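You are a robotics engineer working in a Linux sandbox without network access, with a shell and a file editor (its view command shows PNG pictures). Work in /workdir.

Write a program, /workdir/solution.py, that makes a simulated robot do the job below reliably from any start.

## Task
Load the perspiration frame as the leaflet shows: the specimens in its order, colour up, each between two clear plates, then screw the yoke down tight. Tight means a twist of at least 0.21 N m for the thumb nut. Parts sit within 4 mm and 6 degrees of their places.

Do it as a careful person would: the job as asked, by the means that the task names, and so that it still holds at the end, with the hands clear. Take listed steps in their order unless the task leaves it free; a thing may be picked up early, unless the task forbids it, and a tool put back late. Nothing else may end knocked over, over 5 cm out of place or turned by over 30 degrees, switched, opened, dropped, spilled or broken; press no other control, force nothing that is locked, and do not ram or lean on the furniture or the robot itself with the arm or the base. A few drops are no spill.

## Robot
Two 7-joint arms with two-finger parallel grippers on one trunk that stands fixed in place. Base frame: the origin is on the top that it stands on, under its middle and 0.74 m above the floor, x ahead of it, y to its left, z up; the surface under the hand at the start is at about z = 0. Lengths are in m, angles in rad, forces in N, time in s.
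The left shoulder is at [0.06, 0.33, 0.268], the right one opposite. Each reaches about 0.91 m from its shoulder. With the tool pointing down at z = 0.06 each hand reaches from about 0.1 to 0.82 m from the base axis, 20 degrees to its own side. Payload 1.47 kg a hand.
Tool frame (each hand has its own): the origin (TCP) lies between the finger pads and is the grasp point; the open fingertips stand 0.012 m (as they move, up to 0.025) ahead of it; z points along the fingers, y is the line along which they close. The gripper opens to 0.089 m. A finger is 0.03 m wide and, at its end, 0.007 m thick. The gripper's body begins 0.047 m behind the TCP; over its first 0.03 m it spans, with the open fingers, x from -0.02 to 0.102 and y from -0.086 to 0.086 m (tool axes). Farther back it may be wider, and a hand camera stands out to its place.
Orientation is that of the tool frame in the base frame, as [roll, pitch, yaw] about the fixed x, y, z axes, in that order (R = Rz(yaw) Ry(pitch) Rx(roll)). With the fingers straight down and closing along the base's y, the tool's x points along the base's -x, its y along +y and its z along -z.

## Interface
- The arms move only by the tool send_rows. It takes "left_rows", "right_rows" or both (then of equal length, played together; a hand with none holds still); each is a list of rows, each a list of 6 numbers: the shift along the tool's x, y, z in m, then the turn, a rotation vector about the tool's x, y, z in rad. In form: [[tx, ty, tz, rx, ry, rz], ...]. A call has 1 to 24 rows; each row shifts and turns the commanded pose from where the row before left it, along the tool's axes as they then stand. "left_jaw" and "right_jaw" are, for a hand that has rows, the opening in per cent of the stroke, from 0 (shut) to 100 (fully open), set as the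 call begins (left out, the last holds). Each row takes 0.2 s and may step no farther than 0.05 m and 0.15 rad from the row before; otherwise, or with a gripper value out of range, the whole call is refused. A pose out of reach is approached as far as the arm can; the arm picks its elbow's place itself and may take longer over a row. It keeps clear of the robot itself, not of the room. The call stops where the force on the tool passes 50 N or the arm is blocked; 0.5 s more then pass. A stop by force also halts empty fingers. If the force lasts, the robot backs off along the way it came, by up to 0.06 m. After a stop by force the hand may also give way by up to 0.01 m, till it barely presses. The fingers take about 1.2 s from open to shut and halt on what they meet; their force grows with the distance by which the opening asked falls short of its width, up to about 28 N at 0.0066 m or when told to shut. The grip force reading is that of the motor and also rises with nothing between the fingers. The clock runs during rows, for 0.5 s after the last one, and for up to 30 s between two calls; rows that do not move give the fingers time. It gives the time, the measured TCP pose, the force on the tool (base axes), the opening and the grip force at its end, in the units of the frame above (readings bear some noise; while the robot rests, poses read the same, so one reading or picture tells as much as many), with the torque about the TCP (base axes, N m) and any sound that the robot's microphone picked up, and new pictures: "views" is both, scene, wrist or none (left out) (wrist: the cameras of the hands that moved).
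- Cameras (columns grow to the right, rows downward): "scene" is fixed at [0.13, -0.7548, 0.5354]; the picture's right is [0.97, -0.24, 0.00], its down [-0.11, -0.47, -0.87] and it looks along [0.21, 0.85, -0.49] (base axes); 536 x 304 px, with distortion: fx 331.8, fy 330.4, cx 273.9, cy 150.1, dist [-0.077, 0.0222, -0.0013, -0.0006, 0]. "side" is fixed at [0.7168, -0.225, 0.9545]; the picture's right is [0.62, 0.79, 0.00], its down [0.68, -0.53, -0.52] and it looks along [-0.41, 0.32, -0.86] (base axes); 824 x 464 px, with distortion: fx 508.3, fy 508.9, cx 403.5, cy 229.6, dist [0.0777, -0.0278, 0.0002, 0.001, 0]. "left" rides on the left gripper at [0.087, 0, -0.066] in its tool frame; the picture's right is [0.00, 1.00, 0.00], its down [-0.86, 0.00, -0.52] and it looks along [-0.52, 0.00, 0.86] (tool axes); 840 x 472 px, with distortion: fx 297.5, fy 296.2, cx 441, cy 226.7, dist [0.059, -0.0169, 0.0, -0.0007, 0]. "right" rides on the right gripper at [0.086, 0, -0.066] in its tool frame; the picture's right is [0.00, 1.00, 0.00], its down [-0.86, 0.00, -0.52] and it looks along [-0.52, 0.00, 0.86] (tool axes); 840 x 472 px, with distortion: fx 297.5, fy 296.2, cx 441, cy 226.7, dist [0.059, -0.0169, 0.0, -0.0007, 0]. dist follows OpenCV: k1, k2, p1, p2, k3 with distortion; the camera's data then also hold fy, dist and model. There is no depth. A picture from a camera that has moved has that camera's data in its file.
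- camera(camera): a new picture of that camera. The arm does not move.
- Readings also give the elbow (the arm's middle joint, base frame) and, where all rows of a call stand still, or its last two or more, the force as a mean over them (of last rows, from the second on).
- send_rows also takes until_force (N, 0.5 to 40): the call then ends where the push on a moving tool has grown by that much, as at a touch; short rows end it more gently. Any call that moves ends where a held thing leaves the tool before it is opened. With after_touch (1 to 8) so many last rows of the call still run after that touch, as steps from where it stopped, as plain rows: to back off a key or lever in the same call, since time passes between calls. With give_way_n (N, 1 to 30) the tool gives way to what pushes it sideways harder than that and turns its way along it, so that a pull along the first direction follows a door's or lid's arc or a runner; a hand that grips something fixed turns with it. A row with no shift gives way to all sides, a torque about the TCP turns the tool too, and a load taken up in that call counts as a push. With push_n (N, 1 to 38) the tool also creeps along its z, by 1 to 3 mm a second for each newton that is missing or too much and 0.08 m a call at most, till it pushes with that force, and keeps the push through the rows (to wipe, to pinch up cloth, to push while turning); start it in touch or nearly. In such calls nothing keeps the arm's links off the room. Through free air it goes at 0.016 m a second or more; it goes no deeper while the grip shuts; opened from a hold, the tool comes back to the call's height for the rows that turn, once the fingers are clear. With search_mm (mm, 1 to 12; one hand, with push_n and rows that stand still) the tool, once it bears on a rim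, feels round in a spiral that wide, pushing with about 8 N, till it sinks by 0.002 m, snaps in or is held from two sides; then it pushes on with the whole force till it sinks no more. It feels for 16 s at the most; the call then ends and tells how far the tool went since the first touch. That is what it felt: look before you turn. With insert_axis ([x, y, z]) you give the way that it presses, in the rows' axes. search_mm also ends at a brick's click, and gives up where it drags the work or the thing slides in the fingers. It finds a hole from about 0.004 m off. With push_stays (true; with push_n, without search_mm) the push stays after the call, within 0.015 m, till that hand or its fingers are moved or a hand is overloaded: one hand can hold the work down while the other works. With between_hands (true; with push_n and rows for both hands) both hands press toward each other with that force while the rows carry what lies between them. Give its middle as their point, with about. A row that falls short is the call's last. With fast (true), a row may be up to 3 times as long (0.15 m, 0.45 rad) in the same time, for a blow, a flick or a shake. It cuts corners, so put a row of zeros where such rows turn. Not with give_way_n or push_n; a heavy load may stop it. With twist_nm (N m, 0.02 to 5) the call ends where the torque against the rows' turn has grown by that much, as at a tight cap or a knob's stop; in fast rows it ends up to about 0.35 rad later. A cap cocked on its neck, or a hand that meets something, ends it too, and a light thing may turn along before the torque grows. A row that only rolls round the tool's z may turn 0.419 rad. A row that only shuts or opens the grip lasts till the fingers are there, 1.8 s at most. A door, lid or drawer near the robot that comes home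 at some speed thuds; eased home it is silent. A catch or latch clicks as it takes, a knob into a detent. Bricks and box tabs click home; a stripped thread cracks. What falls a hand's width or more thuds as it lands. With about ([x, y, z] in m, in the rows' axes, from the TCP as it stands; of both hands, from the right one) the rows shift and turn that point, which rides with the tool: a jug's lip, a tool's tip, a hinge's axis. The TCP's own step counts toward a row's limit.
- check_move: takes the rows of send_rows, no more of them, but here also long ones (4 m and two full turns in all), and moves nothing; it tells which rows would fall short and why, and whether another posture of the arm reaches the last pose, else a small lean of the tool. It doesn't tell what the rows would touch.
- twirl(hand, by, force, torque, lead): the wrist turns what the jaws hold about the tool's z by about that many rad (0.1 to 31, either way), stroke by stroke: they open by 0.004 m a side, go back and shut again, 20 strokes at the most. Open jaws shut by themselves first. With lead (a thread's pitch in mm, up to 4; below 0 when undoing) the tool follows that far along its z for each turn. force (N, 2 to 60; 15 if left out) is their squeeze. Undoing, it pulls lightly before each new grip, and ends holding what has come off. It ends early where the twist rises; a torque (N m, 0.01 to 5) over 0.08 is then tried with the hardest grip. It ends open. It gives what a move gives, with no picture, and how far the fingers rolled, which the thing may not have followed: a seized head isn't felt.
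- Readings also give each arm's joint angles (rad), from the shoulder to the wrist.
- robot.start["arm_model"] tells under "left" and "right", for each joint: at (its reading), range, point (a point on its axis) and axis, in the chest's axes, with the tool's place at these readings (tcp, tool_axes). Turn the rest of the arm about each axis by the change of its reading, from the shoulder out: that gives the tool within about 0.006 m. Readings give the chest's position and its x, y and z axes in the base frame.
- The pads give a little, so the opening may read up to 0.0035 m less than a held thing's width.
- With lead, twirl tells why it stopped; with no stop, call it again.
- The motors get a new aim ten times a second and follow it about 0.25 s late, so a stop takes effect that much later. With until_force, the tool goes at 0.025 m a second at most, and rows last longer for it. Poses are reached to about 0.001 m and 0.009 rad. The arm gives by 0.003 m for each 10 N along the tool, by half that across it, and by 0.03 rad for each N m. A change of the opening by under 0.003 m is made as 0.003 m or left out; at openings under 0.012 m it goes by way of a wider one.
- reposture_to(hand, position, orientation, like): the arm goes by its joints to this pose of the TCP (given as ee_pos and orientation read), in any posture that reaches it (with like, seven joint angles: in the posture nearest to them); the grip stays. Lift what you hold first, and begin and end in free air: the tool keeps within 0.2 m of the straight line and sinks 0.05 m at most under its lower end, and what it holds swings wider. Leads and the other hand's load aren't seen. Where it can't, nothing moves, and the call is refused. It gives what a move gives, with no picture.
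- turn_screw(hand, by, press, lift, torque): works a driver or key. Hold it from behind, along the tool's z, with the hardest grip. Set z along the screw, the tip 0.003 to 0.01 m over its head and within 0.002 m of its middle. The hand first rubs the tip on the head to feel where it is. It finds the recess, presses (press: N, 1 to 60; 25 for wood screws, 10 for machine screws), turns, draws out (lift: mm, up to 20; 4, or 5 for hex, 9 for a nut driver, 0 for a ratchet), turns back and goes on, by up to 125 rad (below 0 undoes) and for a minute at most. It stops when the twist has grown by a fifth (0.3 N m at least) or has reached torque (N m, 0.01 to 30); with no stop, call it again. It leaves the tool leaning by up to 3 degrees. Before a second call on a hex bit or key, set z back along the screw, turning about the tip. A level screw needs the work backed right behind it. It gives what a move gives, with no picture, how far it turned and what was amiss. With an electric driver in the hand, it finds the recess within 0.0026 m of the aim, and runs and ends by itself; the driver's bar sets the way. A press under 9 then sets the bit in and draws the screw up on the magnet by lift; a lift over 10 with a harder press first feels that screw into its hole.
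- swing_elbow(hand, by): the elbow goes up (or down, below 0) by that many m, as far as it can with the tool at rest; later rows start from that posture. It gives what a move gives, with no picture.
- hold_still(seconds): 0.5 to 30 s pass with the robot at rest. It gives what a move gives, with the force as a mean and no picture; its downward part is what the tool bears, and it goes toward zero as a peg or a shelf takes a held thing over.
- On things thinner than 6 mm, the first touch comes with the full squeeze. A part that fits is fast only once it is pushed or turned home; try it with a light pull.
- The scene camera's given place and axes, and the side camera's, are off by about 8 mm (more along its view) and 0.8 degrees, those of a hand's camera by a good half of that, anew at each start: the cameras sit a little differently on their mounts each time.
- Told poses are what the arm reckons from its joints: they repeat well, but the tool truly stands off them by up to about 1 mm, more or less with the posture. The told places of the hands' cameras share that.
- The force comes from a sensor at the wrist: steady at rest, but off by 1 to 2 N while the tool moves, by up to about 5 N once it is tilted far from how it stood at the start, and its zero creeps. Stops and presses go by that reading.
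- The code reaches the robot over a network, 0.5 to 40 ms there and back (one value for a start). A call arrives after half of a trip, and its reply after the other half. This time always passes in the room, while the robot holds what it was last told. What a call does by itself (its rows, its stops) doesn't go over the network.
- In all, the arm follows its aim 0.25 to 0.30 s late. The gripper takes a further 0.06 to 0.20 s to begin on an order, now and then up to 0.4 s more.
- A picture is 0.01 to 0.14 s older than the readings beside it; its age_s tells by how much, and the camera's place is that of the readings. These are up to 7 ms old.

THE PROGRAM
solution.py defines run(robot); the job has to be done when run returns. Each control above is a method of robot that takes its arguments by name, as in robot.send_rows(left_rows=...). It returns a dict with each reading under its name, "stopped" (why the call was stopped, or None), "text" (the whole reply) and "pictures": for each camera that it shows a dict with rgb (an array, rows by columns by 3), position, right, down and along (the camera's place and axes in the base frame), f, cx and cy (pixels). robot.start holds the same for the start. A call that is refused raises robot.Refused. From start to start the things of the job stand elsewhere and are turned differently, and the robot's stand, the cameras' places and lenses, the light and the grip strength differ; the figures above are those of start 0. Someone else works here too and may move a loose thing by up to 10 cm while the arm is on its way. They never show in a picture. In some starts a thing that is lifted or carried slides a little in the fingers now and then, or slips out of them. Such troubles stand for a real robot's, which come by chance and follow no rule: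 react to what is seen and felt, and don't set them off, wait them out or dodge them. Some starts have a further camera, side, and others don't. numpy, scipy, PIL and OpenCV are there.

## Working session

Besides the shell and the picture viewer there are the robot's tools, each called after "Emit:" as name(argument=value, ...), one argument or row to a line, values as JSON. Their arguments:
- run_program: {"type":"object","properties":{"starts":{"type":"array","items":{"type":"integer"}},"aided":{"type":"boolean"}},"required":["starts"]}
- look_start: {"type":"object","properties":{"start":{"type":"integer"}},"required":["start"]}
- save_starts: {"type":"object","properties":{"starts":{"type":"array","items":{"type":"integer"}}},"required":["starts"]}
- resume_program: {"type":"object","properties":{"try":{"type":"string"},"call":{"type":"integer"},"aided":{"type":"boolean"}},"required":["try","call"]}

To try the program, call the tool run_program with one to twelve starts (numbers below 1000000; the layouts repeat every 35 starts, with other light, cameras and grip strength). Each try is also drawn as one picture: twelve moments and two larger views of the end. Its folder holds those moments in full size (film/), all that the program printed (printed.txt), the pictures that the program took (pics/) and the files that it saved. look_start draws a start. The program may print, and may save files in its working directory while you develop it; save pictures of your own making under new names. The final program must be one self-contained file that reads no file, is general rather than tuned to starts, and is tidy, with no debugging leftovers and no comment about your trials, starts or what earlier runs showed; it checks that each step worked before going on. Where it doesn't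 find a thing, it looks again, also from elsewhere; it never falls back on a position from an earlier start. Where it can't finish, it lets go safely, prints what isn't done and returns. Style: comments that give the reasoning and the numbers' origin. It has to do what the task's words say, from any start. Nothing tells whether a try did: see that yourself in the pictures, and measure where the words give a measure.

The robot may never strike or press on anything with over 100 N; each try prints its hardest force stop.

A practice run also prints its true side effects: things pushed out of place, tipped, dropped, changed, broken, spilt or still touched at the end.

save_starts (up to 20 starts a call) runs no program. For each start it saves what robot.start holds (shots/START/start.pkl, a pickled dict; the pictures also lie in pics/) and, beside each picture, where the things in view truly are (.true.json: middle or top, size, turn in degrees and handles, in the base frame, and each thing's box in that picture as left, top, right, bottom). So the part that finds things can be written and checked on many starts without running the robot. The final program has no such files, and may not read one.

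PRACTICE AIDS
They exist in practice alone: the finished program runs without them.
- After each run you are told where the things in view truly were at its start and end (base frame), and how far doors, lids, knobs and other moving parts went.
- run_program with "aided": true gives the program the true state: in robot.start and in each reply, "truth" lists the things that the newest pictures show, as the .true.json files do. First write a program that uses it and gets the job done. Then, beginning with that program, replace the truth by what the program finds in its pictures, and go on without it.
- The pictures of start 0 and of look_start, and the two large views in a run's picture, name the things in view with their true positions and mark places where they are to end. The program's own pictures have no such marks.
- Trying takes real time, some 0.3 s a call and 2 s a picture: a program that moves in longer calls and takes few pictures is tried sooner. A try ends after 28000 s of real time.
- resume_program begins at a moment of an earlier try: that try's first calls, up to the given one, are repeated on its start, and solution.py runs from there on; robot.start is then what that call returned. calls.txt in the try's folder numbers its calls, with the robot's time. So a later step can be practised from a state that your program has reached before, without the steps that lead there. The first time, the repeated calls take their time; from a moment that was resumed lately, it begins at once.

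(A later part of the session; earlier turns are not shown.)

```bash
cd /workdir; sed -n 1,500p dev/p3_job.py
```

```text
# ----------------------------------------------------------------------------------------------
# The job
# ----------------------------------------------------------------------------------------------
NEAR, FAR = 0.24, 0.70       # the ring round a shoulder that an upright hand reaches with ease
SURE = 0.55                  # this share of an outline on edges is a fit; chance gives a third
SPARE_GAP = 0.014            # leaves a finger 7 mm to the part and more to its neighbours
SQUEEZE = 0.008              # over the 6.6 mm that give the full grip
SNUG, TIGHT = 0.05, 0.32     # N m: a nut that just bears, and half as much again as is asked


def nut_turns(x):
    """Headings for the hand at a stud, first those that put the camera over the frame."""
    return [turn + np.pi * (x < 0) for turn in (0, 0.5, -0.5, 1.0, -1.0, 1.5, -1.5)]


def pinch(part, turn, along=0.0, roll=0.0, pitch=0.0):
    """The tool's pose for a pinch across a part, by default square to it and at its middle.
    The fingertips come just under a thin part on its rails, and stay clear of the top and of
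    what a part will be set on."""
    kind = part.kind
    tips = {PLATE: -0.0005, PRESSURE_PLATE: 0.0, YOKE: 0.001, NUT: 0.005}.get(kind, -0.001)
    tips -= abs(np.sin(roll)) * kind.width / 2 + abs(np.sin(pitch)) * 0.01
    tips = max(tips, 0.0005 - part.place[2])
    return (part.pose @ nudge((along, 0, 0, roll, pitch, 0))
            @ flat_pose(0, 0, tips + fingertip(kind.width), turn) @ FINGERS_DOWN)


def on_edge(point, yaw, lean, gap):
    """The pose of a leaning hand that has the edge of its fingertips, the one away from the
    camera, at a point."""
    tool = hand_pose(0, 0, 0, yaw, lean)
    return shifted(tool, *(point - apply(tool, (-0.015, 0, fingertip(gap)))))


def drawn_back(tool, distance):
    return tool @ make_pose((0, 0, -distance))


def way_down(tool):
    """The poses by which the hand comes to a pinch: from above, and at last along its axis."""
    return [at_height(drawn_back(tool, 0.03), max(TRAVEL_Z, tool[2, 3] + 0.07)),
            drawn_back(tool, 0.03), tool]


class Job:
    def __init__(self, robot):
        self.robot, self.pilot = robot, Pilot(robot)
        self.wanted = dict(KIT)     # how many of each kind are still lying about
        self.parts = []             # those of them whose place is known
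        self.bare = None            # tells how far the top is bare round a place
        self.frame = None           # the frame's pose
        self.confirmed = False      # whether that was just checked from above
        self.plan = []              # the kinds that go into it, from the bottom up
        self.laid = []              # those that are in it
        self.nuts = {}              # for each stud with a nut on it, the angle screwed so far
        self.tight = False

    def level(self, count):
        """The height of the stack's first so many parts."""
        return FRAME.thickness + sum(BOSS_TOP if kind is PRESSURE_PLATE else kind.thickness
                                     for kind in self.laid[:count])

    @property
    def stack(self):
        return self.level(len(self.laid))

    @property
    def deck(self):
        """The height of the topmost plate's face."""
        plates = [n for n, kind in enumerate(self.laid) if kind in (PLATE, PRESSURE_PLATE)]
        return self.level(plates[-1]) + self.laid[plates[-1]].thickness if plates else self.level(0)

    def load_boxes(self, frame):
        """The corners of what is in the frame."""
        boxes = [corners(PLATE.length + 0.002, PLATE.width + 0.002, FRAME.thickness, self.deck)]
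        if YOKE in self.laid:
            boxes.append(corners(YOKE.length, YOKE.width + 0.002, self.stack - YOKE.thickness,
                                 self.stack))
        boxes += [corners(NUT.length, NUT.width, self.stack, STUD_TOP + NUT.thickness) + (x, 0, 0)
                  for x in self.nuts]
        return [apply(frame, box) for box in boxes]

    def ground(self, points, parts=()):
        """The height of what is known to lie under some points."""
        heights = np.zeros(points.shape[:-1])
        for part, top in [(Part(FRAME, self.frame), FRAME.thickness),
                          (Part(PLATE, self.frame), self.deck),
                          *((part, part.place[2] + part.kind.thickness) for part in parts)]:
            heights = np.maximum(heights, top * part.covers(points, -0.001))
        return heights

    # ---- looking

    def look(self, arm):
        return View(arm, self.robot.camera(camera=arm.side)["pictures"][arm.side])

    def look_around(self, x, y):
        """Four pictures all round from each hand. Until the wall is known the elbows stay
        upright, and only the last joint turns."""
        arms = sorted(self.pilot.arms, key=lambda arm: arm.outward * arm.pose[1, 3])
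        views = []
        for arm in arms:
            self.pilot.run(arm, [at_height(arm.pose, 0.38)], gap=STROKE)
            joints = arm.postures(hand_pose(x, arm.outward * y, 0.38, np.pi))[0]
            for angle in np.copysign(1, arm.joints[6]) * np.array([2.4, 0.8, -0.8, -2.4]):
                joints[6] = angle
                arm.swing_to(joints)
                views.append(self.look(arm))
        return views

    def views_of(self, arm, point, height=0.27):
        """Views of a place from three sides, each from 0.09 m off or as near to that as the
        arm gets with ease. The hand leans so that the place shows clear of the fingers."""
        for side in heading(arm.pose) + np.array([0, 2.1, -2.1]):
            options = []
            for z, change in itertools.product((height, 0.38), (0, 0.5, -0.5)):
                radius, bearing = arm.polar(point[:2] - 0.09 * direction(side + change))
                eye = np.r_[arm.around(np.clip(radius, 0.22, 0.6), bearing), z]
                x, y = (point - eye)[:2]
                lean = np.arctan2(np.hypot(x, y), z) - 0.4
                options.append([arm.with_eye_at(eye, np.arctan2(y, x), min(lean, 0.45))])
            try:
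                self.go(arm, options, STROKE)
            except NoWay:
                continue
            view = self.look(arm)
            hide_leaflet(view, self.pilot.leaflet)
            yield view

    def handiest(self, point):
        return min(self.pilot.arms, key=lambda arm: self.strain(arm, point) + 0.5 * (
            not arm.calibrated) + np.linalg.norm(arm.pose[:3, 3] - point))

    def note(self, view, middle, reach):
        """Bring the list of parts up to date with a view."""
        hide_leaflet(view, self.pilot.leaflet)
        for box in self.load_boxes(self.frame) if self.laid else []:
            view.hide(box)
        seen = find_parts(view, [kind for kind in KIT if self.wanted[kind]], middle, reach)
        for part in seen:       # a look from far aside counts for less
            part.score -= np.hypot(*(part.place - view.camera[:3, 3])[:2])
        for part in self.parts:
            part.score -= 0.01  # and so does an older one
        self.parts = distinct(self.parts + [part for part in seen if self.frame is None
                                            or not Part(FRAME, self.frame).covers(part.place)])

    def known(self, kind):
        parts = [part for part in self.parts if part.kind is kind]
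        return [part for part in parts if part.fallen] or parts[:self.wanted[kind]]

    def hunt(self, kind, near=None):
        """Look over the top from one place after another, until a part of a kind is known."""
        places = [np.array([x, y, 0]) for x in (0.3, 0.55, 0.75) for y in (0, 0.3, -0.3, 0.6, -0.6)]
        places = [p for p in places if apply(inverse(self.pilot.leaflet), p)[0] < 0.1]
        if near is not None:
            places = [near] + sorted(places, key=lambda p: np.linalg.norm(p - near))
        for place in places:
            if self.known(kind):
                break
            log('  NOTE hunt', kind.name, place)  #DBG
            for view in itertools.islice(self.views_of(self.handiest(place), place, 0.35), 1):
                self.note(view, place, 0.4)
                if kind in SPECIMENS and not self.known(kind):
                    for back in find_parts(view, [BACK], place, 0.4)[:1]:
                        self.find_fallen(kind, back.place, [back.pose])
        if not self.known(kind):
            raise Missing(f"no {kind.name} is to be seen")

    def survey(self):
        """Find the leaflet, the frame and the parts."""
        views = []
        for x, y in ((0.40, 0.27), (0.48, 0.20), (0.34, 0.30)):
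            views += self.look_around(x, y)
            for arm in self.pilot.arms:
                grey = top_colour([view for view in views if view.arm is arm])
                arm.cast, arm.shade = arm.cast + grey - grey.mean(), grey.mean()
            leaflet = find_leaflet(views)
            if leaflet is not None:
                break
        else:
            raise Missing("the leaflet is not to be seen")
        self.pilot.set_room(leaflet)
        self.bare = bare_room(views)
        for view in views:
            self.note(view, view.camera[:3, 3] - 0.12 * view.tool[:3, 0], 0.48)
        log('survey', leaflet[:2, 3], [(k.name, len(self.known(k))) for k in KIT if len(self.known(k)) < KIT[k]])  #DBG
        self.hunt(FRAME)
        self.frame, self.wanted[FRAME] = self.known(FRAME)[0].pose, 0
        self.parts = [part for part in self.parts if part.kind is not FRAME]

    def read_leaflet(self):
        """Face the page from the front, leaning so that it lies clear of the fingers. Returns the
        specimens' order."""
        leaflet, views = self.pilot.leaflet, []
        for before, aside, z, lean in ((0.06, -0.05, 0.36, 0.45), (0.0, -0.08, 0.34, 0.3),
                                       (0.06, 0.05, 0.38, 0.6), (0.12, 0.0, 0.36, 0.3)):
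            options = [[leaflet @ hand_pose(-before, aside, z, turn, lean)]
                       for turn in (0, 0.3, -0.3)]
            for arm in sorted(self.pilot.arms,
                              key=lambda arm: abs(arm.polar(options[0][0][:3, 3])[0] - 0.5)):
                try:
                    self.go(arm, options)
                except NoWay:
                    continue
                views.append(self.look(arm))
                order = read_order(views, leaflet)
                if order:
                    return order
                break
        raise Missing("the leaflet's order can't be read")

    def frames_in(self, view):
        """What may be the frame: it can have been moved by 0.1 m since it was last seen."""
        return [part.pose for part in find_parts(view, [FRAME], self.frame[:3, 3], 0.24)
                if np.linalg.norm(part.place - self.frame[:3, 3]) < 0.13]

    def calibrate(self, arm):
        """Find where the camera truly sits on the tool, from views of the frame with the hand
        turned far apart. The camera stands over the frame, so that no side of it shows."""
        for _ in range(3):
            views, poses = [], []
            bearing = arm.polar(self.frame[:3, 3])[1]
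            sweep = np.copysign(1, wrap(heading(arm.pose) - bearing))
            for turn, z, lean, back in ((1.3, 0.27, -0.3, 0), (2.5, 0.21, -0.38, 0),
                                        (3.8, 0.23, -0.1, 0.07), (5.0, 0.25, -0.2, 0.03)):
                yaws = bearing + sweep * turn + np.array([0, 0.4, -0.4, 0.8, -0.8])
                eyes = [np.r_[self.frame[:2, 3] - back * direction(yaw), z] for yaw in yaws]
                try:
                    self.go(arm, [[arm.with_eye_at(*way, lean)] for way in zip(eyes, yaws)], STROKE)
                except NoWay:
                    continue
                view = self.look(arm)
                for guess in self.frames_in(view)[:1] or [self.frame]:
                    for box in self.load_boxes(guess) if self.laid else []:
                        view.hide(box)
                    pose, support = measure(view, FRAME, guess, (.007, .007, .006, 0, 0, .05),
                                            (0, 0, 0, .015, .015, 0))
                    log('  calib', support, six(pose))  #DBG
                    if support > SURE:
                        views.append(view)
                        poses.append(pose)
                        self.frame = flat_pose(*pose[:2, 3], 0, heading(pose)
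                                               + np.pi * (pose[:3, 0] @ self.frame[:3, 0] < 0))
            if len(views) >= 3:
                mount, frame, misfit = fit_mount(arm, views, poses)
                log('calibrated', arm.side, misfit, six(inverse(arm.mount) @ mount), six(frame))  #DBG
                if misfit < 1.2:
                    arm.mount, arm.calibrated = mount, True
                    self.set_frame(frame)
                    return
        raise Trouble(f"the {arm.side} camera can't be calibrated")

    def set_frame(self, pose):
        """The frame looks the same from both ends; its studs keep their names."""
        self.frame = pose @ flat_pose(0, 0, 0, np.pi * (pose[:3, 0] @ self.frame[:3, 0] < 0))

    def check_frame(self, view, guess=None, reach=0.006):
        """Measure the frame anew. Returns whether it is about where it is thought to be. Its
        height is left a little free, for the arm's own error."""
        guess = at_height(self.frame if guess is None else guess, 0)
        view = view.without(self.load_boxes(guess))
        frame, support = measure(view, FRAME, guess, (reach, reach, 0, 0, 0, 7 * reach),
                                 (0, 0, .002, 0, 0, 0))
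        log('  frame', round(support, 2), six(inverse(self.frame) @ frame)[[0, 1, 2, 5]], truth=(FRAME, frame))  #DBG
        if support > SURE:
            self.set_frame(frame)
        return support > SURE

    def find_frame(self):
        """Look for the frame from above, with an empty hand."""
        for view in self.views_of(self.handiest(self.frame[:3, 3]), self.frame[:3, 3], 0.3):
            for guess in [self.frame] + self.frames_in(view):
                if self.check_frame(view, guess, 0.015):
                    self.confirmed = True
                    return
        raise Trouble("the frame is not to be seen")

    def find_fallen(self, kind, place, hints=()):
        """Find a part that may lie anyhow round a place, and put it first on the list."""
        views = list(self.views_of(self.handiest(place), place))
        others = [part.box for part in self.parts if part.kind is kind]
        hints, by_frame = list(hints), np.linalg.norm((place - self.frame[:3, 3])[:2]) < 0.25
        if by_frame:
            any(self.check_frame(view) for view in views)
            seats = [(0, 0, self.stack)]
            if kind is NUT:
                seats = [(x, 0, STUD_TOP - LEAD_IN) for x in (STUD_X, -STUD_X) if x not in self.nuts]
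            hints += [self.frame @ make_pose(seat) for seat in seats]
        if kind is PLATE and self.laid:
            others += self.load_boxes(self.frame)
        elif kind is NUT:
            others += self.load_boxes(self.frame)[2:]
        elif kind is PRESSURE_PLATE:
            others.append(Part(FRAME, self.frame).box)
        part = locate(views, kind, place, others, self.ground, hints)
        if kind in SPECIMENS and part.score < FOUND:
            back = locate(views, BACK, place, [], self.ground, hints)
            part = Part(kind, back.pose, back.score, fallen=True, overturned=True)
        log('  RECOVER', part.look.name, round(part.score, 2), six(inverse(self.frame) @ part.pose)[:3], np.degrees(np.arcsin(part.pose[2, :2])).round(), truth=(kind, part.pose)); dump(self)  #DBG
        if kind is PLATE and by_frame and (part.score < FOUND or self.is_seated(part, 0.01)):
            # One clear plate on another hardly shows, so that is settled by touch.
            rise = self.feel_stack()
            if abs(rise - PLATE.thickness) < PLATE.thickness / 2:
                part = Part(PLATE, hints[-1], 2 * FOUND, fallen=True)
            else:
                part.score = 2 * FOUND * (rise > PLATE.thickness)
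        if part.score < FOUND:
            for view in views:
                self.note(view, place, 0.35)
        else:
            self.parts.insert(0, part)
            return part
        return None

    def is_seated(self, part, within=0.003):
        """Whether a part lies in its place on top of the stack."""
        seat = self.frame @ make_pose((0, 0, self.stack))
        turn = wrap(2 * (heading(part.pose) - heading(seat))) / 2
        return (np.linalg.norm(part.place - seat[:3, 3]) < within and abs(turn) < 20 * within
                and part.pose[2, 2] > np.cos(20 * within))

    def feel_stack(self):
        """Touch the middle of the stack with shut fingers. Returns how much higher it is than
        what has been laid."""
        arm = min(self.pilot.arms, key=lambda arm: self.strain(arm, self.frame[:3, 3]))
        tools = [self.frame @ hand_pose(0, 0, self.stack + fingertip(0), turn) for turn in (0, np.pi)]
        tool = tools[self.go(arm, [[at_height(tool, TRAVEL_Z), tool] for tool in tools], 0.0)]
        arm.feel_down(shifted(tool, z=0.012), 0.004)
        arm.feel_down(shifted(tool, z=0.001), 0.001)
        rise = (arm.pose - tool)[2, 3]
        log('  RECOVER felt', round(1000 * rise, 1))  #DBG
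        self.lift(arm)
        return rise

    # ---- moving

    def go(self, arm, options, gap=None):
        self.pilot.park(self.pilot.other(arm))
        return self.pilot.go(arm, options, gap)

    def strain(self, arm, point):
        """How awkward a place is for an arm; 0 in its easy ring. Close to the column the elbow
        stands behind the shoulder, and the robot may turn it upright though a wall is there."""
        radius, bearing = arm.polar(point)
        crossing = self.pilot.other(arm).polar(point)[0] < 0.25
        elbow = np.r_[arm.around(0.8 * (radius - 0.43), bearing), 0.5, 0.085]
        cramped = self.pilot.room_clearance(elbow[None], elbow[None]) < -0.01
        return ((radius < NEAR) + 10 * max(0, NEAR - radius) + 100 * max(0, radius - FAR)
                + 0.4 * crossing + 3 * cramped)

    def serves(self, arm):
        """Whether an arm is fit to work at the frame. If not, it passes its parts to the other."""
        own, others = (self.strain(one, self.frame[:3, 3]) for one in (arm, self.pilot.other(arm)))
        return own < 1 or own <= others

    def go_to_turn(self, arm, ways, gap=None):
        """Take one of some ways down to a stud, where the wrist has room for a long stroke."""
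        for stroke in (2.6, 1.3):
            half, whole = (nudge((0, 0, 0, 0, 0, stroke * share)) for share in (0.5, 1))
            with contextlib.suppress(NoWay):
                return self.go(arm, [[above, low, low @ half, low @ whole, above @ whole]
                                     for above, low in ways], gap)
        return self.go(arm, ways, gap)

    def elbow_room(self, tool, gap):
        """How far the hand keeps from the frame's studs and pins."""
        balls = hand_balls(inverse(self.frame) @ tool, gap)
        posts = [(x, 0, STUD_TOP) for x in (STUD_X, -STUD_X)]
        posts += itertools.product((PIN_X, -PIN_X), (PIN_Y, -PIN_Y), [PIN_TOP])
        return min(rod_clearance(balls, (x, y, 0), (x, y, z), 0.004) for x, y, z in posts)

    def lift(self, arm, z=TRAVEL_Z):
        """Straight up; slowly where a part may rub on the frame's posts."""
        if np.linalg.norm((arm.pose - self.frame)[:2, 3]) < FRAME.length and arm.load:
            arm.move([at_height(arm.target, max(z, arm.pose[2, 3]))], step=0.005, until_force=12)
        self.pilot.run(arm, [shifted(arm.target, z=0.02 * (arm.pose[2, 3] < z - 0.02)),
                             at_height(arm.target, max(z, arm.pose[2, 3]))])

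    def let_go(self, arm, kind):
        arm.load = None
        arm.set_gap(kind.width + SPARE_GAP)
        self.lift(arm)

    # ---- picking up

    def holds_for(self, part, tries):
        """Groups of ways to pinch a part (the arguments of pinch), the best first. One that has
        fallen is pinched wherever both fingers get a bite of it. The hand then needn't follow its
        tilt all the way, since the pads hold at 30 degrees to its sides. After failed tries the
        order is shuffled a little."""
        kind, gap = part.kind, part.kind.width + SPARE_GAP
        turns = np.arange(8) * np.pi / 4 if kind is NUT else (0, np.pi)
        if not part.fallen:
            room = [min(0.01, self.elbow_room(pinch(part, turn), gap)) for turn in turns]
            return [[(turn,) for turn, left in zip(turns, room) if left > max(room) - 0.003]]
        roll, pitch = np.arcsin(part.pose[2, 1]), -np.arcsin(part.pose[2, 0])
        shares = lambda angle: (0, 0.35, 0.7, 1) if abs(angle) > 0.09 and kind is not NUT else (0,)
        others = [other for other in self.parts if other is not part]
        tips = corners(0.03, kind.width + 0.004, 0, 0), corners(0.03, kind.width + 0.014, 0, 0)
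        ranked, dice = [], np.random.default_rng(tries)
        for hold in itertools.product(turns, (0,) if kind is NUT else (0, .014, -.014, .03, -.03),
                                      [-roll * k for k in shares(roll) if abs(roll * k) < 0.55],
                                      [-pitch * k for k in shares(pitch)]):
            tool = pinch(part, *hold)
            ends = apply(drawn_back(tool, -fingertip(kind.width)), np.vstack(tips))
            sunk = max(0, (self.ground(ends, others) - ends[:, 2]).max())
            balls = hand_balls(shifted(tool, z=sunk), gap)[:5]
            room = min(self.elbow_room(shifted(tool, z=sunk), gap),
                       (balls[:, 2] - balls[:, 3] - self.ground(balls[:, :3])).min())
            merit = (min(kind.thickness - sunk, 0.003) / 0.003 + min(room, 0.006) / 0.004
                     - 10 * abs(hold[1]) - abs(hold[2]) - 0.3 * abs(hold[3])
                     - 0.5 * (1 + tool[2, 2]) + dice.normal(0, 0.15 * min(tries, 2)))
            ranked.append((merit, hold))
        ranked.sort(key=lambda entry: -entry[0])
        log('  holds', [(round(m, 2), np.round(h, 3).tolist()) for m, h in ranked[:3]])  #DBG
        groups = []
        while ranked and len(groups) < 6:
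            groups.append([hold for merit, hold in ranked[:6] if merit > ranked[0][0] - 0.5])
            del ranked[:len(groups[-1])]
        return groups

    def approach(self, kind, tries):
        """Bring the handiest arm over the handiest part of a kind. Returns the arm, the part and
        the way to pinch it."""
        def effort(choice):
            arm, part = choice
            return (self.strain(arm, part.place) + 1.2 * (not self.serves(arm))
                    + min(0.4, self.strain(arm, self.frame[:3, 3]))
                    + 0.3 * abs(arm.polar(part.place)[0] - 0.45) + 0.3 * (not arm.calibrated)
                    + 0.2 * (arm.polar(arm.pose[:3, 3])[1] * arm.outward > 0.85))

        gap = kind.width + SPARE_GAP
        choices = sorted(itertools.product(self.pilot.arms, self.known(kind)), key=effort)
        groups = {part: self.holds_for(part, tries) for part in self.known(kind)}
        for rank, (arm, part) in itertools.product(range(6), choices):
            holds = groups[part][rank] if rank < len(groups[part]) else []
            picks = [way_down(pinch(part, *hold)) for hold in holds]
            if self.pilot.in_reach(arm, picks, gap):
                if not arm.calibrated:
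                    self.calibrate(arm)
                with contextlib.suppress(NoWay):
                    return arm, part, holds[self.go(arm, picks, gap)]
        return None, None, None

    def size_up(self, arm, part, reach):
        """Measure a part that lies level under the hand. Returns whether it is still there, or
        has been made out so well from several sides that a pinch is worth a try."""
        if not part.fallen or part.place[2] < 0.003 and part.pose[2, 2] > np.cos(0.06):
            view = self.look(arm)
            turn = 0 if part.kind is NUT else 10 * reach
            pose, support = measure(view, part.look, part.pose,
                                    (reach, reach, 0.7 * reach * (not part.fallen), 0, 0, turn),
                                    (0, 0, 0.001, 0.02, 0.02, 0))
            log('  size', part.kind.name, round(support, 2), six(inverse(part.pose) @ pose), truth=(part.kind, pose))  #DBG
            if support > SURE and looks_like(view, part.look, pose):
                level = part.kind.rest if pose[2, 3] > part.kind.rest / 2 else 0.0
                part.pose = flat_pose(*pose[:2, 3], level, heading(pose))
                part.fallen |= level != part.kind.rest
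                return True
        return part.score > FOUND

    def pick(self, arm, part, hold):
        """Pinch a part from just above and lift it. Returns whether the fingers have it. The
        fingertips reach down as they close, so where they may have to graze what a fallen part
        lies on, that is felt for first."""
        kind, tool = part.kind, pinch(part, *hold)
        closing, up = fingertip(kind.width) - fingertip(kind.width + SPARE_GAP), -tool[:3, 2]
        self.pilot.run(arm, [drawn_back(tool, 0.024)])
        touched = arm.feel_down(tool, 0.004, up)
        if part.fallen:
            # Amid the stack there is nothing to touch, and the next plate is only 2.4 mm lower.
            amid = Part(PLATE, self.frame).covers(part.place) and kind not in SPECIMENS
            touched = touched or arm.feel_down(drawn_back(tool, -closing - 0.002 * (not amid)),
                                               0.001, up)
            arm.move([drawn_back(arm.target, closing - 0.0005 * touched)])
        short = (arm.pose - tool)[:3, 3] @ up
        log('  low', touched, six(inverse(tool) @ arm.pose))  #DBG
        if short < (0.012 if part.fallen else 0.003):
            grip = inverse(arm.pose) @ part.pose
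            roll = abs(grip[1, 2])
            arm.span = kind.width * np.sqrt(1 - roll ** 2)
            arm.set_gap(arm.span - SQUEEZE)
            if arm.holds() and arm.gap < kind.width + 0.002:
                arm.load, arm.grip = kind, grip
                if roll < 0.09 and abs(grip[0, 2]) < 0.09:      # the pads have squared it
                    arm.grip = make_pose(grip[:3, 3] * (1, 0, 1), FINGERS_DOWN[:3, :3])
                self.lift(arm, TRAVEL_Z + kind.length / 2 * np.hypot(*part.pose[2, :2]))
                if arm.holds():
                    return True
        log('  pick failed', arm.gap)  #DBG
        self.let_go(arm, kind)
        return False

    def fetch(self, kind):
        """Pick up a part, square and near its middle, with an arm that can take it to the frame.
        Any other hold only serves to lay it out better. Returns the arm."""
        last, tries = None, 0
        for _ in range(10):
```

```bash
cd /workdir; sed -n 500,990p dev/p3_job.py
```

```text
        for _ in range(10):
            self.hunt(kind, last)
            arm, part, hold = self.approach(kind, tries)
            if arm is None:
                self.draw_near(min(self.known(kind), key=lambda part: min(
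                    self.strain(arm, part.place) for arm in self.pilot.arms)))
                continue
            self.parts.remove(part)
            last = part.place
            # It may be moved at any time, so it is measured from above and again from close by.
            there = self.size_up(arm, part, 0.018)
            if there:
                self.pilot.run(arm, way_down(pinch(part, *hold))[:2])
                there = self.size_up(arm, part, 0.005)
            if not there:
                self.lift(arm)
                self.look_again(part)
            elif not self.pick(arm, part, hold):
                tries += 1
                self.find_fallen(kind, last, [part.pose])
            elif (arm.grip[2, 2] != -1 or abs(arm.grip[0, 3]) > 0.017      # the pins leave 20 mm
                  or arm.wrist_over or not self.serves(arm)):
                last = self.set_aside(arm, part.overturned)
            elif part.overturned:
                last = self.turn_over(arm)
            else:
                return arm
        raise Trouble(f"a {kind.name} can't be picked up")

    def look_again(self, part):
        """Look for a part that isn't as it was last seen: it was moved, or knocked askew."""
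        log('  NOTE look again', part.kind.name)  #DBG
        for view in itertools.islice(self.views_of(self.handiest(part.place), part.place, 0.33), 1):
            self.note(view, part.place, 0.3)
        near = [other for other in self.parts if other.kind is part.kind
                and np.linalg.norm(other.place - part.place) < 0.015]
        self.parts = [other for other in self.parts if other not in near]
        if near or len(self.known(part.kind)) < self.wanted[part.kind]:
            self.find_fallen(part.kind, part.place, [other.pose for other in near + [part]])

    def free_room(self, place):
        """How far it is from a place to the nearest thing on the top."""
        things = [part for part in self.parts] + [Part(FRAME, self.frame)]
        gaps = [np.linalg.norm(np.maximum(0, np.abs(apply(inverse(thing.pose), np.r_[place[:2], 0])[:2])
                                          - (thing.kind.length / 2, thing.kind.width / 2)))
                for thing in things]
        return min(self.bare(place), *gaps)

    def bare_spots(self, arm, room):
        """A few places with so much bare top all round, or nearly, handy for this arm and for one
        that works at the frame. With the wrist turned over, an arm can't go far."""
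        servers = [one for one in self.pilot.arms if self.serves(one)]
        spots = [np.r_[arm.around(radius, bearing), 0]
                 for radius in np.arange(0.245, 0.34 if arm.wrist_over else 0.66, 0.0225)
                 for bearing in arm.outward * np.arange(-1.2, 1.3, 0.06)]
        rooms = [min(self.free_room(spot), room) for spot in spots]
        spots = [spot for spot, left in zip(spots, rooms) if left > max(rooms) - 0.015]
        spots.sort(key=lambda spot: (1 + 7 * arm.wrist_over) * np.linalg.norm(spot - arm.pose[:3, 3])
                   + self.strain(arm, spot) + min(2, *(self.strain(one, spot) for one in servers))
                   - 40 * min(self.free_room(spot), room))
        chosen = []
        for spot in spots:
            if len(chosen) < 5 and all(np.linalg.norm(spot - other) > 0.08 for other in chosen):
                chosen.append(spot)
        return chosen

    def put_down(self, arm, tool):
        """Lower a held part till it or the fingers touch, and let go. Returns its pose."""
        kind = arm.load
        lowest = Part(kind, tool @ arm.grip).box[:, 2].min()
        self.pilot.run(arm, [shifted(tool, z=0.025 - min(lowest, 0))])
        arm.feel_down(tool, 0.002)
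        pose = arm.pose @ arm.grip
        log('  NOTE set aside', six(pose)[:3], arm.pose[2, 3])  #DBG
        arm.load = None
        arm.set_gap(kind.width + 2 * SPARE_GAP)
        return pose

    def set_aside(self, arm, overturned=False):
        """Put a held part on the bare top, where it comes to lie flat. Returns the place."""
        kind = arm.load
        tools = [hand_pose(*spot[:2], fingertip(kind.width) - 0.002, heading(arm.pose) + turn)
                 for spot in self.bare_spots(arm, kind.length / 2 + 0.035) for turn in (0, 1.3, -1.3)]
        tool = tools[self.go(arm, [[at_height(tool, TRAVEL_Z + 0.02 * arm.wrist_over), tool]
                                   for tool in tools])]
        pose = self.put_down(arm, tool)
        self.lift(arm)
        flat = flat_pose(*pose[:2, 3], 0, heading(pose))
        if pose[2, 2] > np.cos(0.1) and pose[2, 3] < 0.005:
            self.parts.insert(0, Part(kind, flat, 1.0, True, overturned))
        else:
            self.find_fallen(kind, pose[:3, 3], [flat])
        return pose[:3, 3]

    def turn_over(self, arm):
        """Lay a held specimen on its other face. It is put down and pinched anew by the lower
        edge of the fingertips, the hand leaning as far as it can. Then the hand leans as far
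        the other way, which stands the specimen on end, 18 degrees past upright, to fall over.
        Pinched 25 mm off its middle, it stands so high that the camera clears the top."""
        kind, ways = arm.load, []
        for spot, yaw in itertools.product(self.bare_spots(arm, 0.12), np.arange(12) * np.pi / 6):
            ahead = np.r_[direction(yaw), 0]
            under_hand = spot + np.outer(np.linspace(-0.13, 0.15, 8), ahead)
            under_wrist = spot + np.outer(np.linspace(-0.25, 0.27, 8), ahead)
            room = min(0.05, *map(self.free_room, under_hand))
            if not Part(FRAME, self.frame).covers(under_wrist, 0.07).any():
                down = hand_pose(*spot[:2], fingertip(kind.width) - 0.002, yaw)
                take = on_edge(spot + 0.025 * ahead, yaw, -0.925, kind.width)
                stand = on_edge(spot + 0.025 * ahead + (0, 0, 0.082), yaw, 0.96, kind.width)
                ways.append((room, [at_height(down, TRAVEL_Z), down, shifted(down, z=0.05),
                                    shifted(take, z=0.03), take, shifted(take, z=0.1),
                                    shifted(stand, z=0.02), stand, shifted(stand, z=0.1)]))
        ways = [way for _, way in sorted(ways, key=lambda entry: -entry[0])[:10]]
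        _, down, up, above, take, *carry, away = ways[self.go(arm, ways)]
        pose = self.put_down(arm, down)
        self.parts.insert(0, Part(kind, pose, 1.0, True, True))
        self.pilot.run(arm, [up, above], gap=kind.width + SPARE_GAP)
        arm.feel_down(shifted(take, z=-0.004), 0.002)
        closing = fingertip(kind.width) - fingertip(kind.width + SPARE_GAP)
        arm.move([drawn_back(arm.target, closing - 0.0005)])
        log('  NOTE turn over', six(take), six(inverse(take) @ arm.pose)[:3], arm.joints)  #DBG
        arm.set_gap(kind.width - SQUEEZE)
        log('  NOTE gap', arm.gap * 1000, arm.force)  #DBG
        if arm.holds():
            with contextlib.suppress(Trouble):      # should it slip, it is looked for all the same
                self.pilot.run(arm, carry)
        log('  NOTE stand', arm.gap * 1000, arm.joints, view=self.look(arm))  #DBG
        arm.set_gap(kind.width + 2 * SPARE_GAP)
        self.lift(arm, away[2, 3])
        self.parts.pop(0)
        self.find_fallen(kind, pose[:3, 3])
        return pose[:3, 3]

    def draw_near(self, part):
        """Slide a part that no hand can pinch toward the shoulder, along its rails if it is on
        them. A neighbour that is in the way is put aside first."""
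        kind, place = part.kind, part.place
        arm = min(self.pilot.arms, key=lambda arm: self.strain(arm, place))
        inward, on_rails = arm.polar(place)[1] + np.pi, place[2] > RACK_TOP - 0.003
        if on_rails:
            inward += wrap(2 * (heading(part.pose) + np.pi / 2 - inward)) / 2
        way = np.outer(np.arange(0.01, 0.3, 0.002), np.r_[direction(inward), 0])
        shift = next((step for step in way if arm.polar(place + step)[0] < FAR + 0.005), None)
        if shift is None or arm.polar(place)[0] < FAR - 0.02:
            raise Trouble(f"the {kind.name} is out of reach")
        for other in (other for its in KIT if its is not kind for other in self.known(its)):
            if other.covers(np.linspace(place, place + shift, 9), kind.width / 2 + SPARE_GAP).any():
                self.set_aside(self.fetch(other.kind))
                return
        if not arm.calibrated:
            self.calibrate(arm)
        self.parts.remove(part)
        part = self.find_fallen(kind, place, [part.pose])
        if part is not None:
            self.slide(arm, part, shift + (place - part.place) * (1, 1, 0), inward, on_rails)

    def slide(self, arm, part, shift, inward, on_rails):
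        """A hand that leans, with its camera on top, reaches 0.87 m with the lower edge of its
        fingertips. Between the rails they hook the part's far side. Elsewhere they press on it
        and take it along, but on rails no farther than they must, since the rack comes too."""
        kind, ahead = part.kind, np.r_[direction(inward), 0]
        spot = part.place - (kind.width / 2 + 0.012) * ahead - (0, 0, 0.003)
        beyond = arm.polar(spot)[0] - 0.87
        hooks = on_rails and beyond < 0
        if hooks:
            stroke = shift + 0.008 * ahead
        else:
            spot = part.place + (0, 0, kind.thickness)
            stroke = shift = min(beyond + 0.004, 0.04) * ahead if on_rails else shift
        gap, options = 0.0 if kind is NUT else 0.02, []
        for lean in (0.5, 0.7, 0.85):
            tool = on_edge(spot, inward, -lean, gap)
            options.append([shifted(tool, *(0.03 * ahead + (0, 0, 0.1))), shifted(tool, z=0.018),
                            tool, shifted(tool, *stroke)])
        _, above, tool, _ = options[self.go(arm, options, gap)]
        log('  NOTE slide', kind.name, hooks, shift * 1000, six(tool), arm.joints, truth=(kind, part.pose))  #DBG
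        self.pilot.run(arm, [above])
        # Leaning, the sensor reads up to 5 N off; what it reads in free air is added.
        pressing = {"push_n": float(np.clip(4 + arm.force[2], 1, 12)),
                    "insert_axis": (-tool[2, :3]).tolist()}
        touched = arm.feel_down(shifted(tool, z=0 if hooks else -0.006), 0.002)
        way = between(arm.pose, shifted(arm.pose, *stroke), 0.005, ROW_TURN)
        if hooks:
            # Leaning fingers would wedge the part down on the rails and drag the rack along, so
            # they rise a little in each short push, and back off after it.
            for pose in way:
                push, back = shifted(pose, z=0.0012), shifted(pose, *(-0.003 * ahead))
                arm.move([push, push, back], until_force=8)
        elif touched:
            arm.send(as_rows(arm.pose, way), **pressing)
        log('    slid', touched, six(arm.pose)[:3], arm.force)  #DBG
        self.pilot.run(arm, [shifted(arm.pose, z=0.02),
                             shifted(arm.pose, *(0.03 * ahead + (0, 0, 0.1)))])
        carried = [other for other in self.parts if on_rails and not hooks and other.place[2] > 0.009
                   and np.linalg.norm(np.cross(other.place - part.place, ahead)) < 0.02]
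        for moved in set(carried + [part]):
            moved.pose, moved.fallen = shifted(moved.pose, *shift), False

    # ---- setting down

    def measure_load(self, view):
        """Measure a part in the fingers, and hide it from the view. Edges behind it can pass
        for its own, so it is taken to have slid only if that fits clearly better."""
        arm, kind = view.arm, view.arm.load
        turn = 0 if kind is NUT else 0.01
        pose, support = measure(view, kind, view.tool @ arm.grip, (.003, 0, 0, 0, 0, 0),
                                (0, .001, .0007, .005, .005, turn))
        slid, better = measure(view, kind, view.tool @ arm.grip, (.012, 0, .004, 0, 20 * turn, 0),
                               (0, .002, 0, .01, .02, 2 * turn))
        log('  aim', round(support, 2), six(inverse(view.tool @ arm.grip) @ pose), round(better, 2), six(inverse(view.tool @ arm.grip) @ slid), truth=(kind, slid if better > support + 0.15 else pose))  #DBG
        if better > support + 0.15:
            pose, support = slid, better
        view.hide(apply(pose, corners(kind.length + 0.004, kind.width + 0.004, 0,
                                      kind.thickness + 0.002)))
        if support > 0.8 * SURE:
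            arm.grip = inverse(view.tool) @ pose

    def over_frame(self, arm, x):
        """Carry a part over its place. It and the frame are measured in one picture there, so
        that what is left of the camera's error cancels. Returns its seat, in the frame's axes."""
        nut = arm.load is NUT
        seats = [flat_pose(x, 0, STUD_TOP if nut else self.stack, turn)
                 for turn in (nut_turns(x) if nut else (0, np.pi))]
        ways = [[self.frame @ pose @ inverse(arm.grip)
                 for pose in (at_height(seat, STUD_TOP + (0.02 if nut else 0.012)), seat)]
                for seat in seats]
        seat = seats[self.go_to_turn(arm, ways) if nut else self.go(arm, ways)]
        if not arm.holds():
            raise Dropped(f"the {arm.load.name} is no longer in the fingers")
        view = self.look(arm)
        self.measure_load(view)
        if not (self.check_frame(view) or self.confirmed):
            raise Trouble("the frame isn't where it was")
        return seat

    def ease_down(self, arm, seat, rims):
        """Lower a held part onto its seat; returns whether it got there. Past the rims (the
        tops of studs and pins) it goes in steps of 1.2 mm, which build up 4 N at the most, and
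        the force is read at rest, where it is good to 0.3 N. The posts' tapered tips push the
        part the way it has to go. Arm and camera together may err by 4 mm in height."""
        line, z, floor, stopped = seat, STUD_TOP + 0.004, seat[2, 3], None
        tool = lambda: self.frame @ at_height(line, z) @ inverse(arm.grip)
        self.pilot.run(arm, [tool()], step=0.01)
        rest = arm.force, arm.torque
        for _ in range(70):
            ahead = [z - rim - 0.002 for rim in (*rims, floor + 0.002) if z > rim - 0.005]
            step = np.clip(min(ahead, default=0), 0.0012, 0.006)
            push, twist = ((self.frame @ seat)[:3, :3].T @ (now - then)
                           for now, then in zip((arm.force, arm.torque), rest))
            aside = np.array([push[0], push[1], twist[2] / STUD_X])
            size, borne = np.linalg.norm(aside), push[2] > 1.5 or bool(stopped)
            if size > 1 or borne: log('    z %.1f' % (1000 * z), push, twist, six(inverse(seat) @ line)[[0, 1, 5]])  #DBG
            if borne and z < floor + 0.005 and (size < push[2] or stopped or z < floor - 0.002):
                return True
            if size > max(1.0, 0.5 * push[2]):
                shift = 0.0005 * aside / size
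                line = line @ flat_pose(*shift[:2], 0, shift[2] / STUD_X)
                z -= 0 if borne or size > 2.5 else 0.0012
            elif borne:         # square on top of a post; the torque tells on which side
                away = (np.sign(twist[1]), 0) if z > PIN_TOP + 0.005 else (0, -np.sign(twist[0]))
                line, z = line @ make_pose((*0.0008 * np.array(away), 0)), z + 0.0024
            else:
                z -= step
            if z < floor - 0.007 or np.linalg.norm((line - seat)[:2, 3]) > 0.0035:
                break
            stopped = arm.move([tool()], until_force=12)
        log('  NOTE not seated', z - floor, six(inverse(seat) @ line))  #DBG
        return False

    def seat(self, arm):
        """Set a held part on the stack, and let go."""
        kind = arm.load
        rims = [] if kind in SPECIMENS else [STUD_TOP] if kind is YOKE else [STUD_TOP, PIN_TOP]
        for _ in range(3):
            seat = self.over_frame(arm, 0)
            if self.ease_down(arm, seat, rims):
                log('  lowered', six(inverse(self.frame @ seat) @ arm.pose @ arm.grip))  #DBG
                self.let_go(arm, kind)
                return
            self.lift(arm)
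        raise Trouble(f"the {kind.name} doesn't go into the frame")

    # ---- checking and mending

    def unlay(self, pose=None):
        """Count the top part of the stack as one that has to be picked up again."""
        kind = self.laid.pop()
        self.wanted[kind] += 1
        pose = self.frame @ make_pose((0, 0, self.stack)) if pose is None else pose
        self.parts.insert(0, Part(kind, pose, 2.0, fallen=True))

    def inspect(self, arm):
        """See that the top specimen lies in its place, under a plate or not. If it doesn't,
        clear the way to it. The posts hold all other parts to within 1 mm."""
        count = max((n for n, kind in enumerate(self.laid) if kind in SPECIMENS), default=None)
        if count is None or PRESSURE_PLATE in self.laid:
            return
        for view in itertools.chain([self.look(arm)], self.views_of(arm, self.frame[:3, 3])):
            self.check_frame(view)
            place = self.frame @ make_pose((0, 0, self.level(count)))
            pose, support = measure(view, self.laid[count], place, (.012, .011, 0, 0, 0, .2),
                                    (0, 0, .001, 0, 0, 0))
            off = np.linalg.norm((pose - place)[:2, 3]), abs(wrap(heading(pose) - heading(place)))
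            log('  inspect', round(support, 2), six(inverse(place) @ pose), truth=(self.laid[count], pose))  #DBG
            if support > SURE:
                break
        if support > SURE and off[0] < 0.003 and off[1] < np.radians(4):
            return
        log('  RECOVER specimen is off')  #DBG
        if len(self.laid) > count + 1:
            self.unlay()
            self.set_aside(self.fetch(PLATE))
        self.unlay(pose)
        if support < SURE:
            self.find_fallen(self.parts.pop(0).kind, place[:3, 3])

    def lay(self):
        """Fetch the next part and put it on the stack."""
        kind = self.plan[len(self.laid)]
        log('LAY', kind.name)  #DBG
        fell_in = [part for part in self.known(kind) if self.is_seated(part) and not part.overturned]
        if fell_in:
            self.parts.remove(fell_in[0])
            arm = self.handiest(self.frame[:3, 3])
        else:
            arm = self.fetch(kind)
            self.seat(arm)
        log('  laid', *['NOTE fell in'] * bool(fell_in), truth=(kind, self.frame @ make_pose((0, 0, self.stack))), view=self.look(arm))  #DBG
        self.laid.append(kind)
        self.wanted[kind] -= 1
        self.confirmed = False
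        self.inspect(arm)

    def recover(self, trouble):
        """Come back to a known state: empty hands up, and the frame and any lost part found."""
        print(f"{trouble}; looking again")
        for arm in self.pilot.arms:
            kind, place = arm.load, arm.pose[:3, 3]
            if kind and (isinstance(trouble, Dropped) or not arm.holds()):
                log('  DROPPED', kind.name, six(arm.pose)); dump(self)  #DBG
                self.let_go(arm, kind)
                self.find_fallen(kind, place)
                return
            if kind:
                self.lift(arm)
                self.set_aside(arm)
            elif place[2] < TRAVEL_Z - 0.005:
                self.lift(arm)
        self.find_frame()

    # ---- the nuts

    def start_nut(self, x):
        """Fetch a nut and set it on a stud. Its bore has a chamfer, which centres it from 1.5 mm
        off if the hand presses and gives way; from farther off it has to be felt for."""
        log('LAY nut')  #DBG
        arm = self.fetch(NUT)
        for _ in range(3):
            seat = self.over_frame(arm, x)
            tool = self.frame @ seat @ inverse(arm.grip)
            self.pilot.run(arm, [shifted(tool, z=0.006)])
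            if arm.feel_down(shifted(tool, z=-LEAD_IN - 0.004), 0.0012):
                for way in ({"give_way_n": 1.5, "push_n": 8}, {"search_mm": 3, "push_n": 6}):
                    arm.send([STILL] * 10, **way)
                    off = arm.pose[:3, 3] - tool[:3, 3]
                    log('  nut', list(way)[0], off * 1000, truth=(NUT, arm.pose @ arm.grip))  #DBG
                    if abs(off[2] + LEAD_IN) < 0.6 * LEAD_IN and np.hypot(*off[:2]) < 0.005:
                        arm.load, self.confirmed = None, False
                        self.nuts[x], self.wanted[NUT] = 0.0, self.wanted[NUT] - 1
                        self.turn_nut(arm, x, 2.0, SNUG)
                        return
            self.pilot.run(arm, [shifted(arm.pose, z=0.02)])
        raise Trouble("the nut doesn't go onto its stud")

    def turn_nut(self, arm, x, angle, torque):
        """Turn the nut between the fingers and leave it. Returns whether it rose to torque."""
        start = arm.pose
        bears = arm.twirl(angle, torque)
        self.nuts[x] += arm.readings["fingers rolled"]
        log('  twirl', x, torque, bears, arm.readings['fingers rolled'], arm.readings['strokes'], round(self.nuts[x], 1))  #DBG
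        route = [shifted(arm.pose, z=0.025)]
        if not arm.accepts(route):      # the camera may have come round under a shoulder
            route = [at_height(start, arm.pose[2, 3] + rise) for rise in (0, 0.025)]
            arm.set_gap(NUT.width + SPARE_GAP)
        self.pilot.run(arm, route, gap=NUT.width + SPARE_GAP)
        return bears

    def grip_nut(self, x):
        """Bring the open fingers round the nut on a stud. Returns the arm, and the nut's height
        over the yoke as it is seen."""
        z = max(STUD_TOP - LEAD_IN - PITCH * self.nuts[x] / (2 * np.pi), self.stack)
        stud = apply(self.frame, (x, 0, z))
        nuts = [self.frame @ flat_pose(x, 0, z, turn) for turn in nut_turns(x)]
        tools = [pinch(Part(NUT, nut), 0) for nut in nuts]
        arm = min(self.pilot.arms, key=lambda arm: self.strain(arm, stud) + 2 * (
            not self.serves(arm)) + np.linalg.norm(arm.pose[:3, 3] - stud) + (not arm.calibrated))
        if not arm.calibrated:
            self.calibrate(arm)
        nut = nuts[self.go_to_turn(arm, [[shifted(tool, z=0.025), tool] for tool in tools],
                                   NUT.width + SPARE_GAP)]
        view = self.look(arm)
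        pose, support = measure(view, NUT, nut, (.004, .004, .005, 0, 0, 0))
        log('  on stud', round(support, 2), 'h %.1f' % (1000 * (pose[2, 3] - self.stack)), six(inverse(nut) @ pose)[:3], truth=(NUT, pose))  #DBG
        if support > SURE:
            self.pilot.run(arm, [shifted(pinch(Part(NUT, pose), 0), z=0.015)])
            if not arm.feel_down(pinch(Part(NUT, pose), 0), 0.004):
                return arm, pose[2, 3] - self.frame[2, 3] - self.stack
        raise Trouble("a nut isn't found on its stud")

    def screw_down(self):
        """The yoke rocks on the pressure plate's bosses, so the nuts are brought down together:
        each by count to within a turn of the yoke, then by turns, until neither goes on."""
        free_run = 2 * np.pi * (STUD_TOP - LEAD_IN - self.stack) / PITCH - 6
        for x in sorted(self.nuts, key=self.nuts.get, reverse=True):
            while self.nuts[x] < free_run - 1:
                if self.turn_nut(self.grip_nut(x)[0], x, min(15, free_run - self.nuts[x]), SNUG):
                    break
        firm = []
        for _ in range(24):
            x = min((x for x in self.nuts if x not in firm), key=self.nuts.get)
            before, (arm, height) = self.nuts[x], self.grip_nut(x)
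            bears = self.turn_nut(arm, x, 3.0, TIGHT)
            if bears and height > 0.004:
                raise Trouble("a nut binds before it reaches the yoke")
            # A nut that goes on may have taken the load off the other.
            firm = (firm if self.nuts[x] - before < 1 else []) + [x] * bears
            if len(firm) == 2:
                self.tight = True
                log('  end', view=self.look(arm))  #DBG
                return
        raise Trouble("the nuts don't come tight")

    # ---- the whole

    def step(self):
        if self.frame is None:
            self.survey()
        elif not self.plan:
            self.plan = [kind for specimen in self.read_leaflet() for kind in (PLATE, specimen)]
            self.plan += [PLATE, PRESSURE_PLATE, YOKE]
        elif self.laid != self.plan:
            self.lay()
        elif len(self.nuts) < 2:
            self.start_nut(next(x for x in (STUD_X, -STUD_X) if x not in self.nuts))
        else:
            self.screw_down()
        dump(self)  #DBG

    def work(self):
        """Sixteen steps do the job; the rest are for making up what goes wrong. It gives up
        after eight failures in a row."""
        trouble, failures = None, 0
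        for _ in range(60):
            try:
                if trouble:
                    self.recover(trouble)
                self.step()
                trouble, failures = None, 0
                if self.tight:
                    return
            except (Trouble, self.robot.Refused) as error:
                trouble, failures = error, failures + 1
                log('  NOTE', error)  #DBG
                SPY.troubles += not isinstance(error, Dropped)  #DBG
                if SPY.troubles > 5: raise  #DBG
                if failures == 8 or self.frame is None or isinstance(error, Missing):
                    raise
        raise Trouble("the stack doesn't stay as it is laid")

    def withdraw(self):
        """Put down what is held, and take both hands away."""
        for arm in self.pilot.arms:
            try:
                if arm.load:
                    self.lift(arm)
                    self.set_aside(arm)
                self.pilot.park(arm)
            except (Trouble, self.robot.Refused) as error:
                print(f"The {arm.side} hand stays where it is: {error}")

    def left_undone(self):
        if not self.plan:
            return "the whole job"
        return ", ".join([f"lay the {kind.name}" for kind in self.plan[len(self.laid):]]
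                         + ["fit a thumb nut"] * (2 - len(self.nuts)) + ["tighten the nuts"])
```

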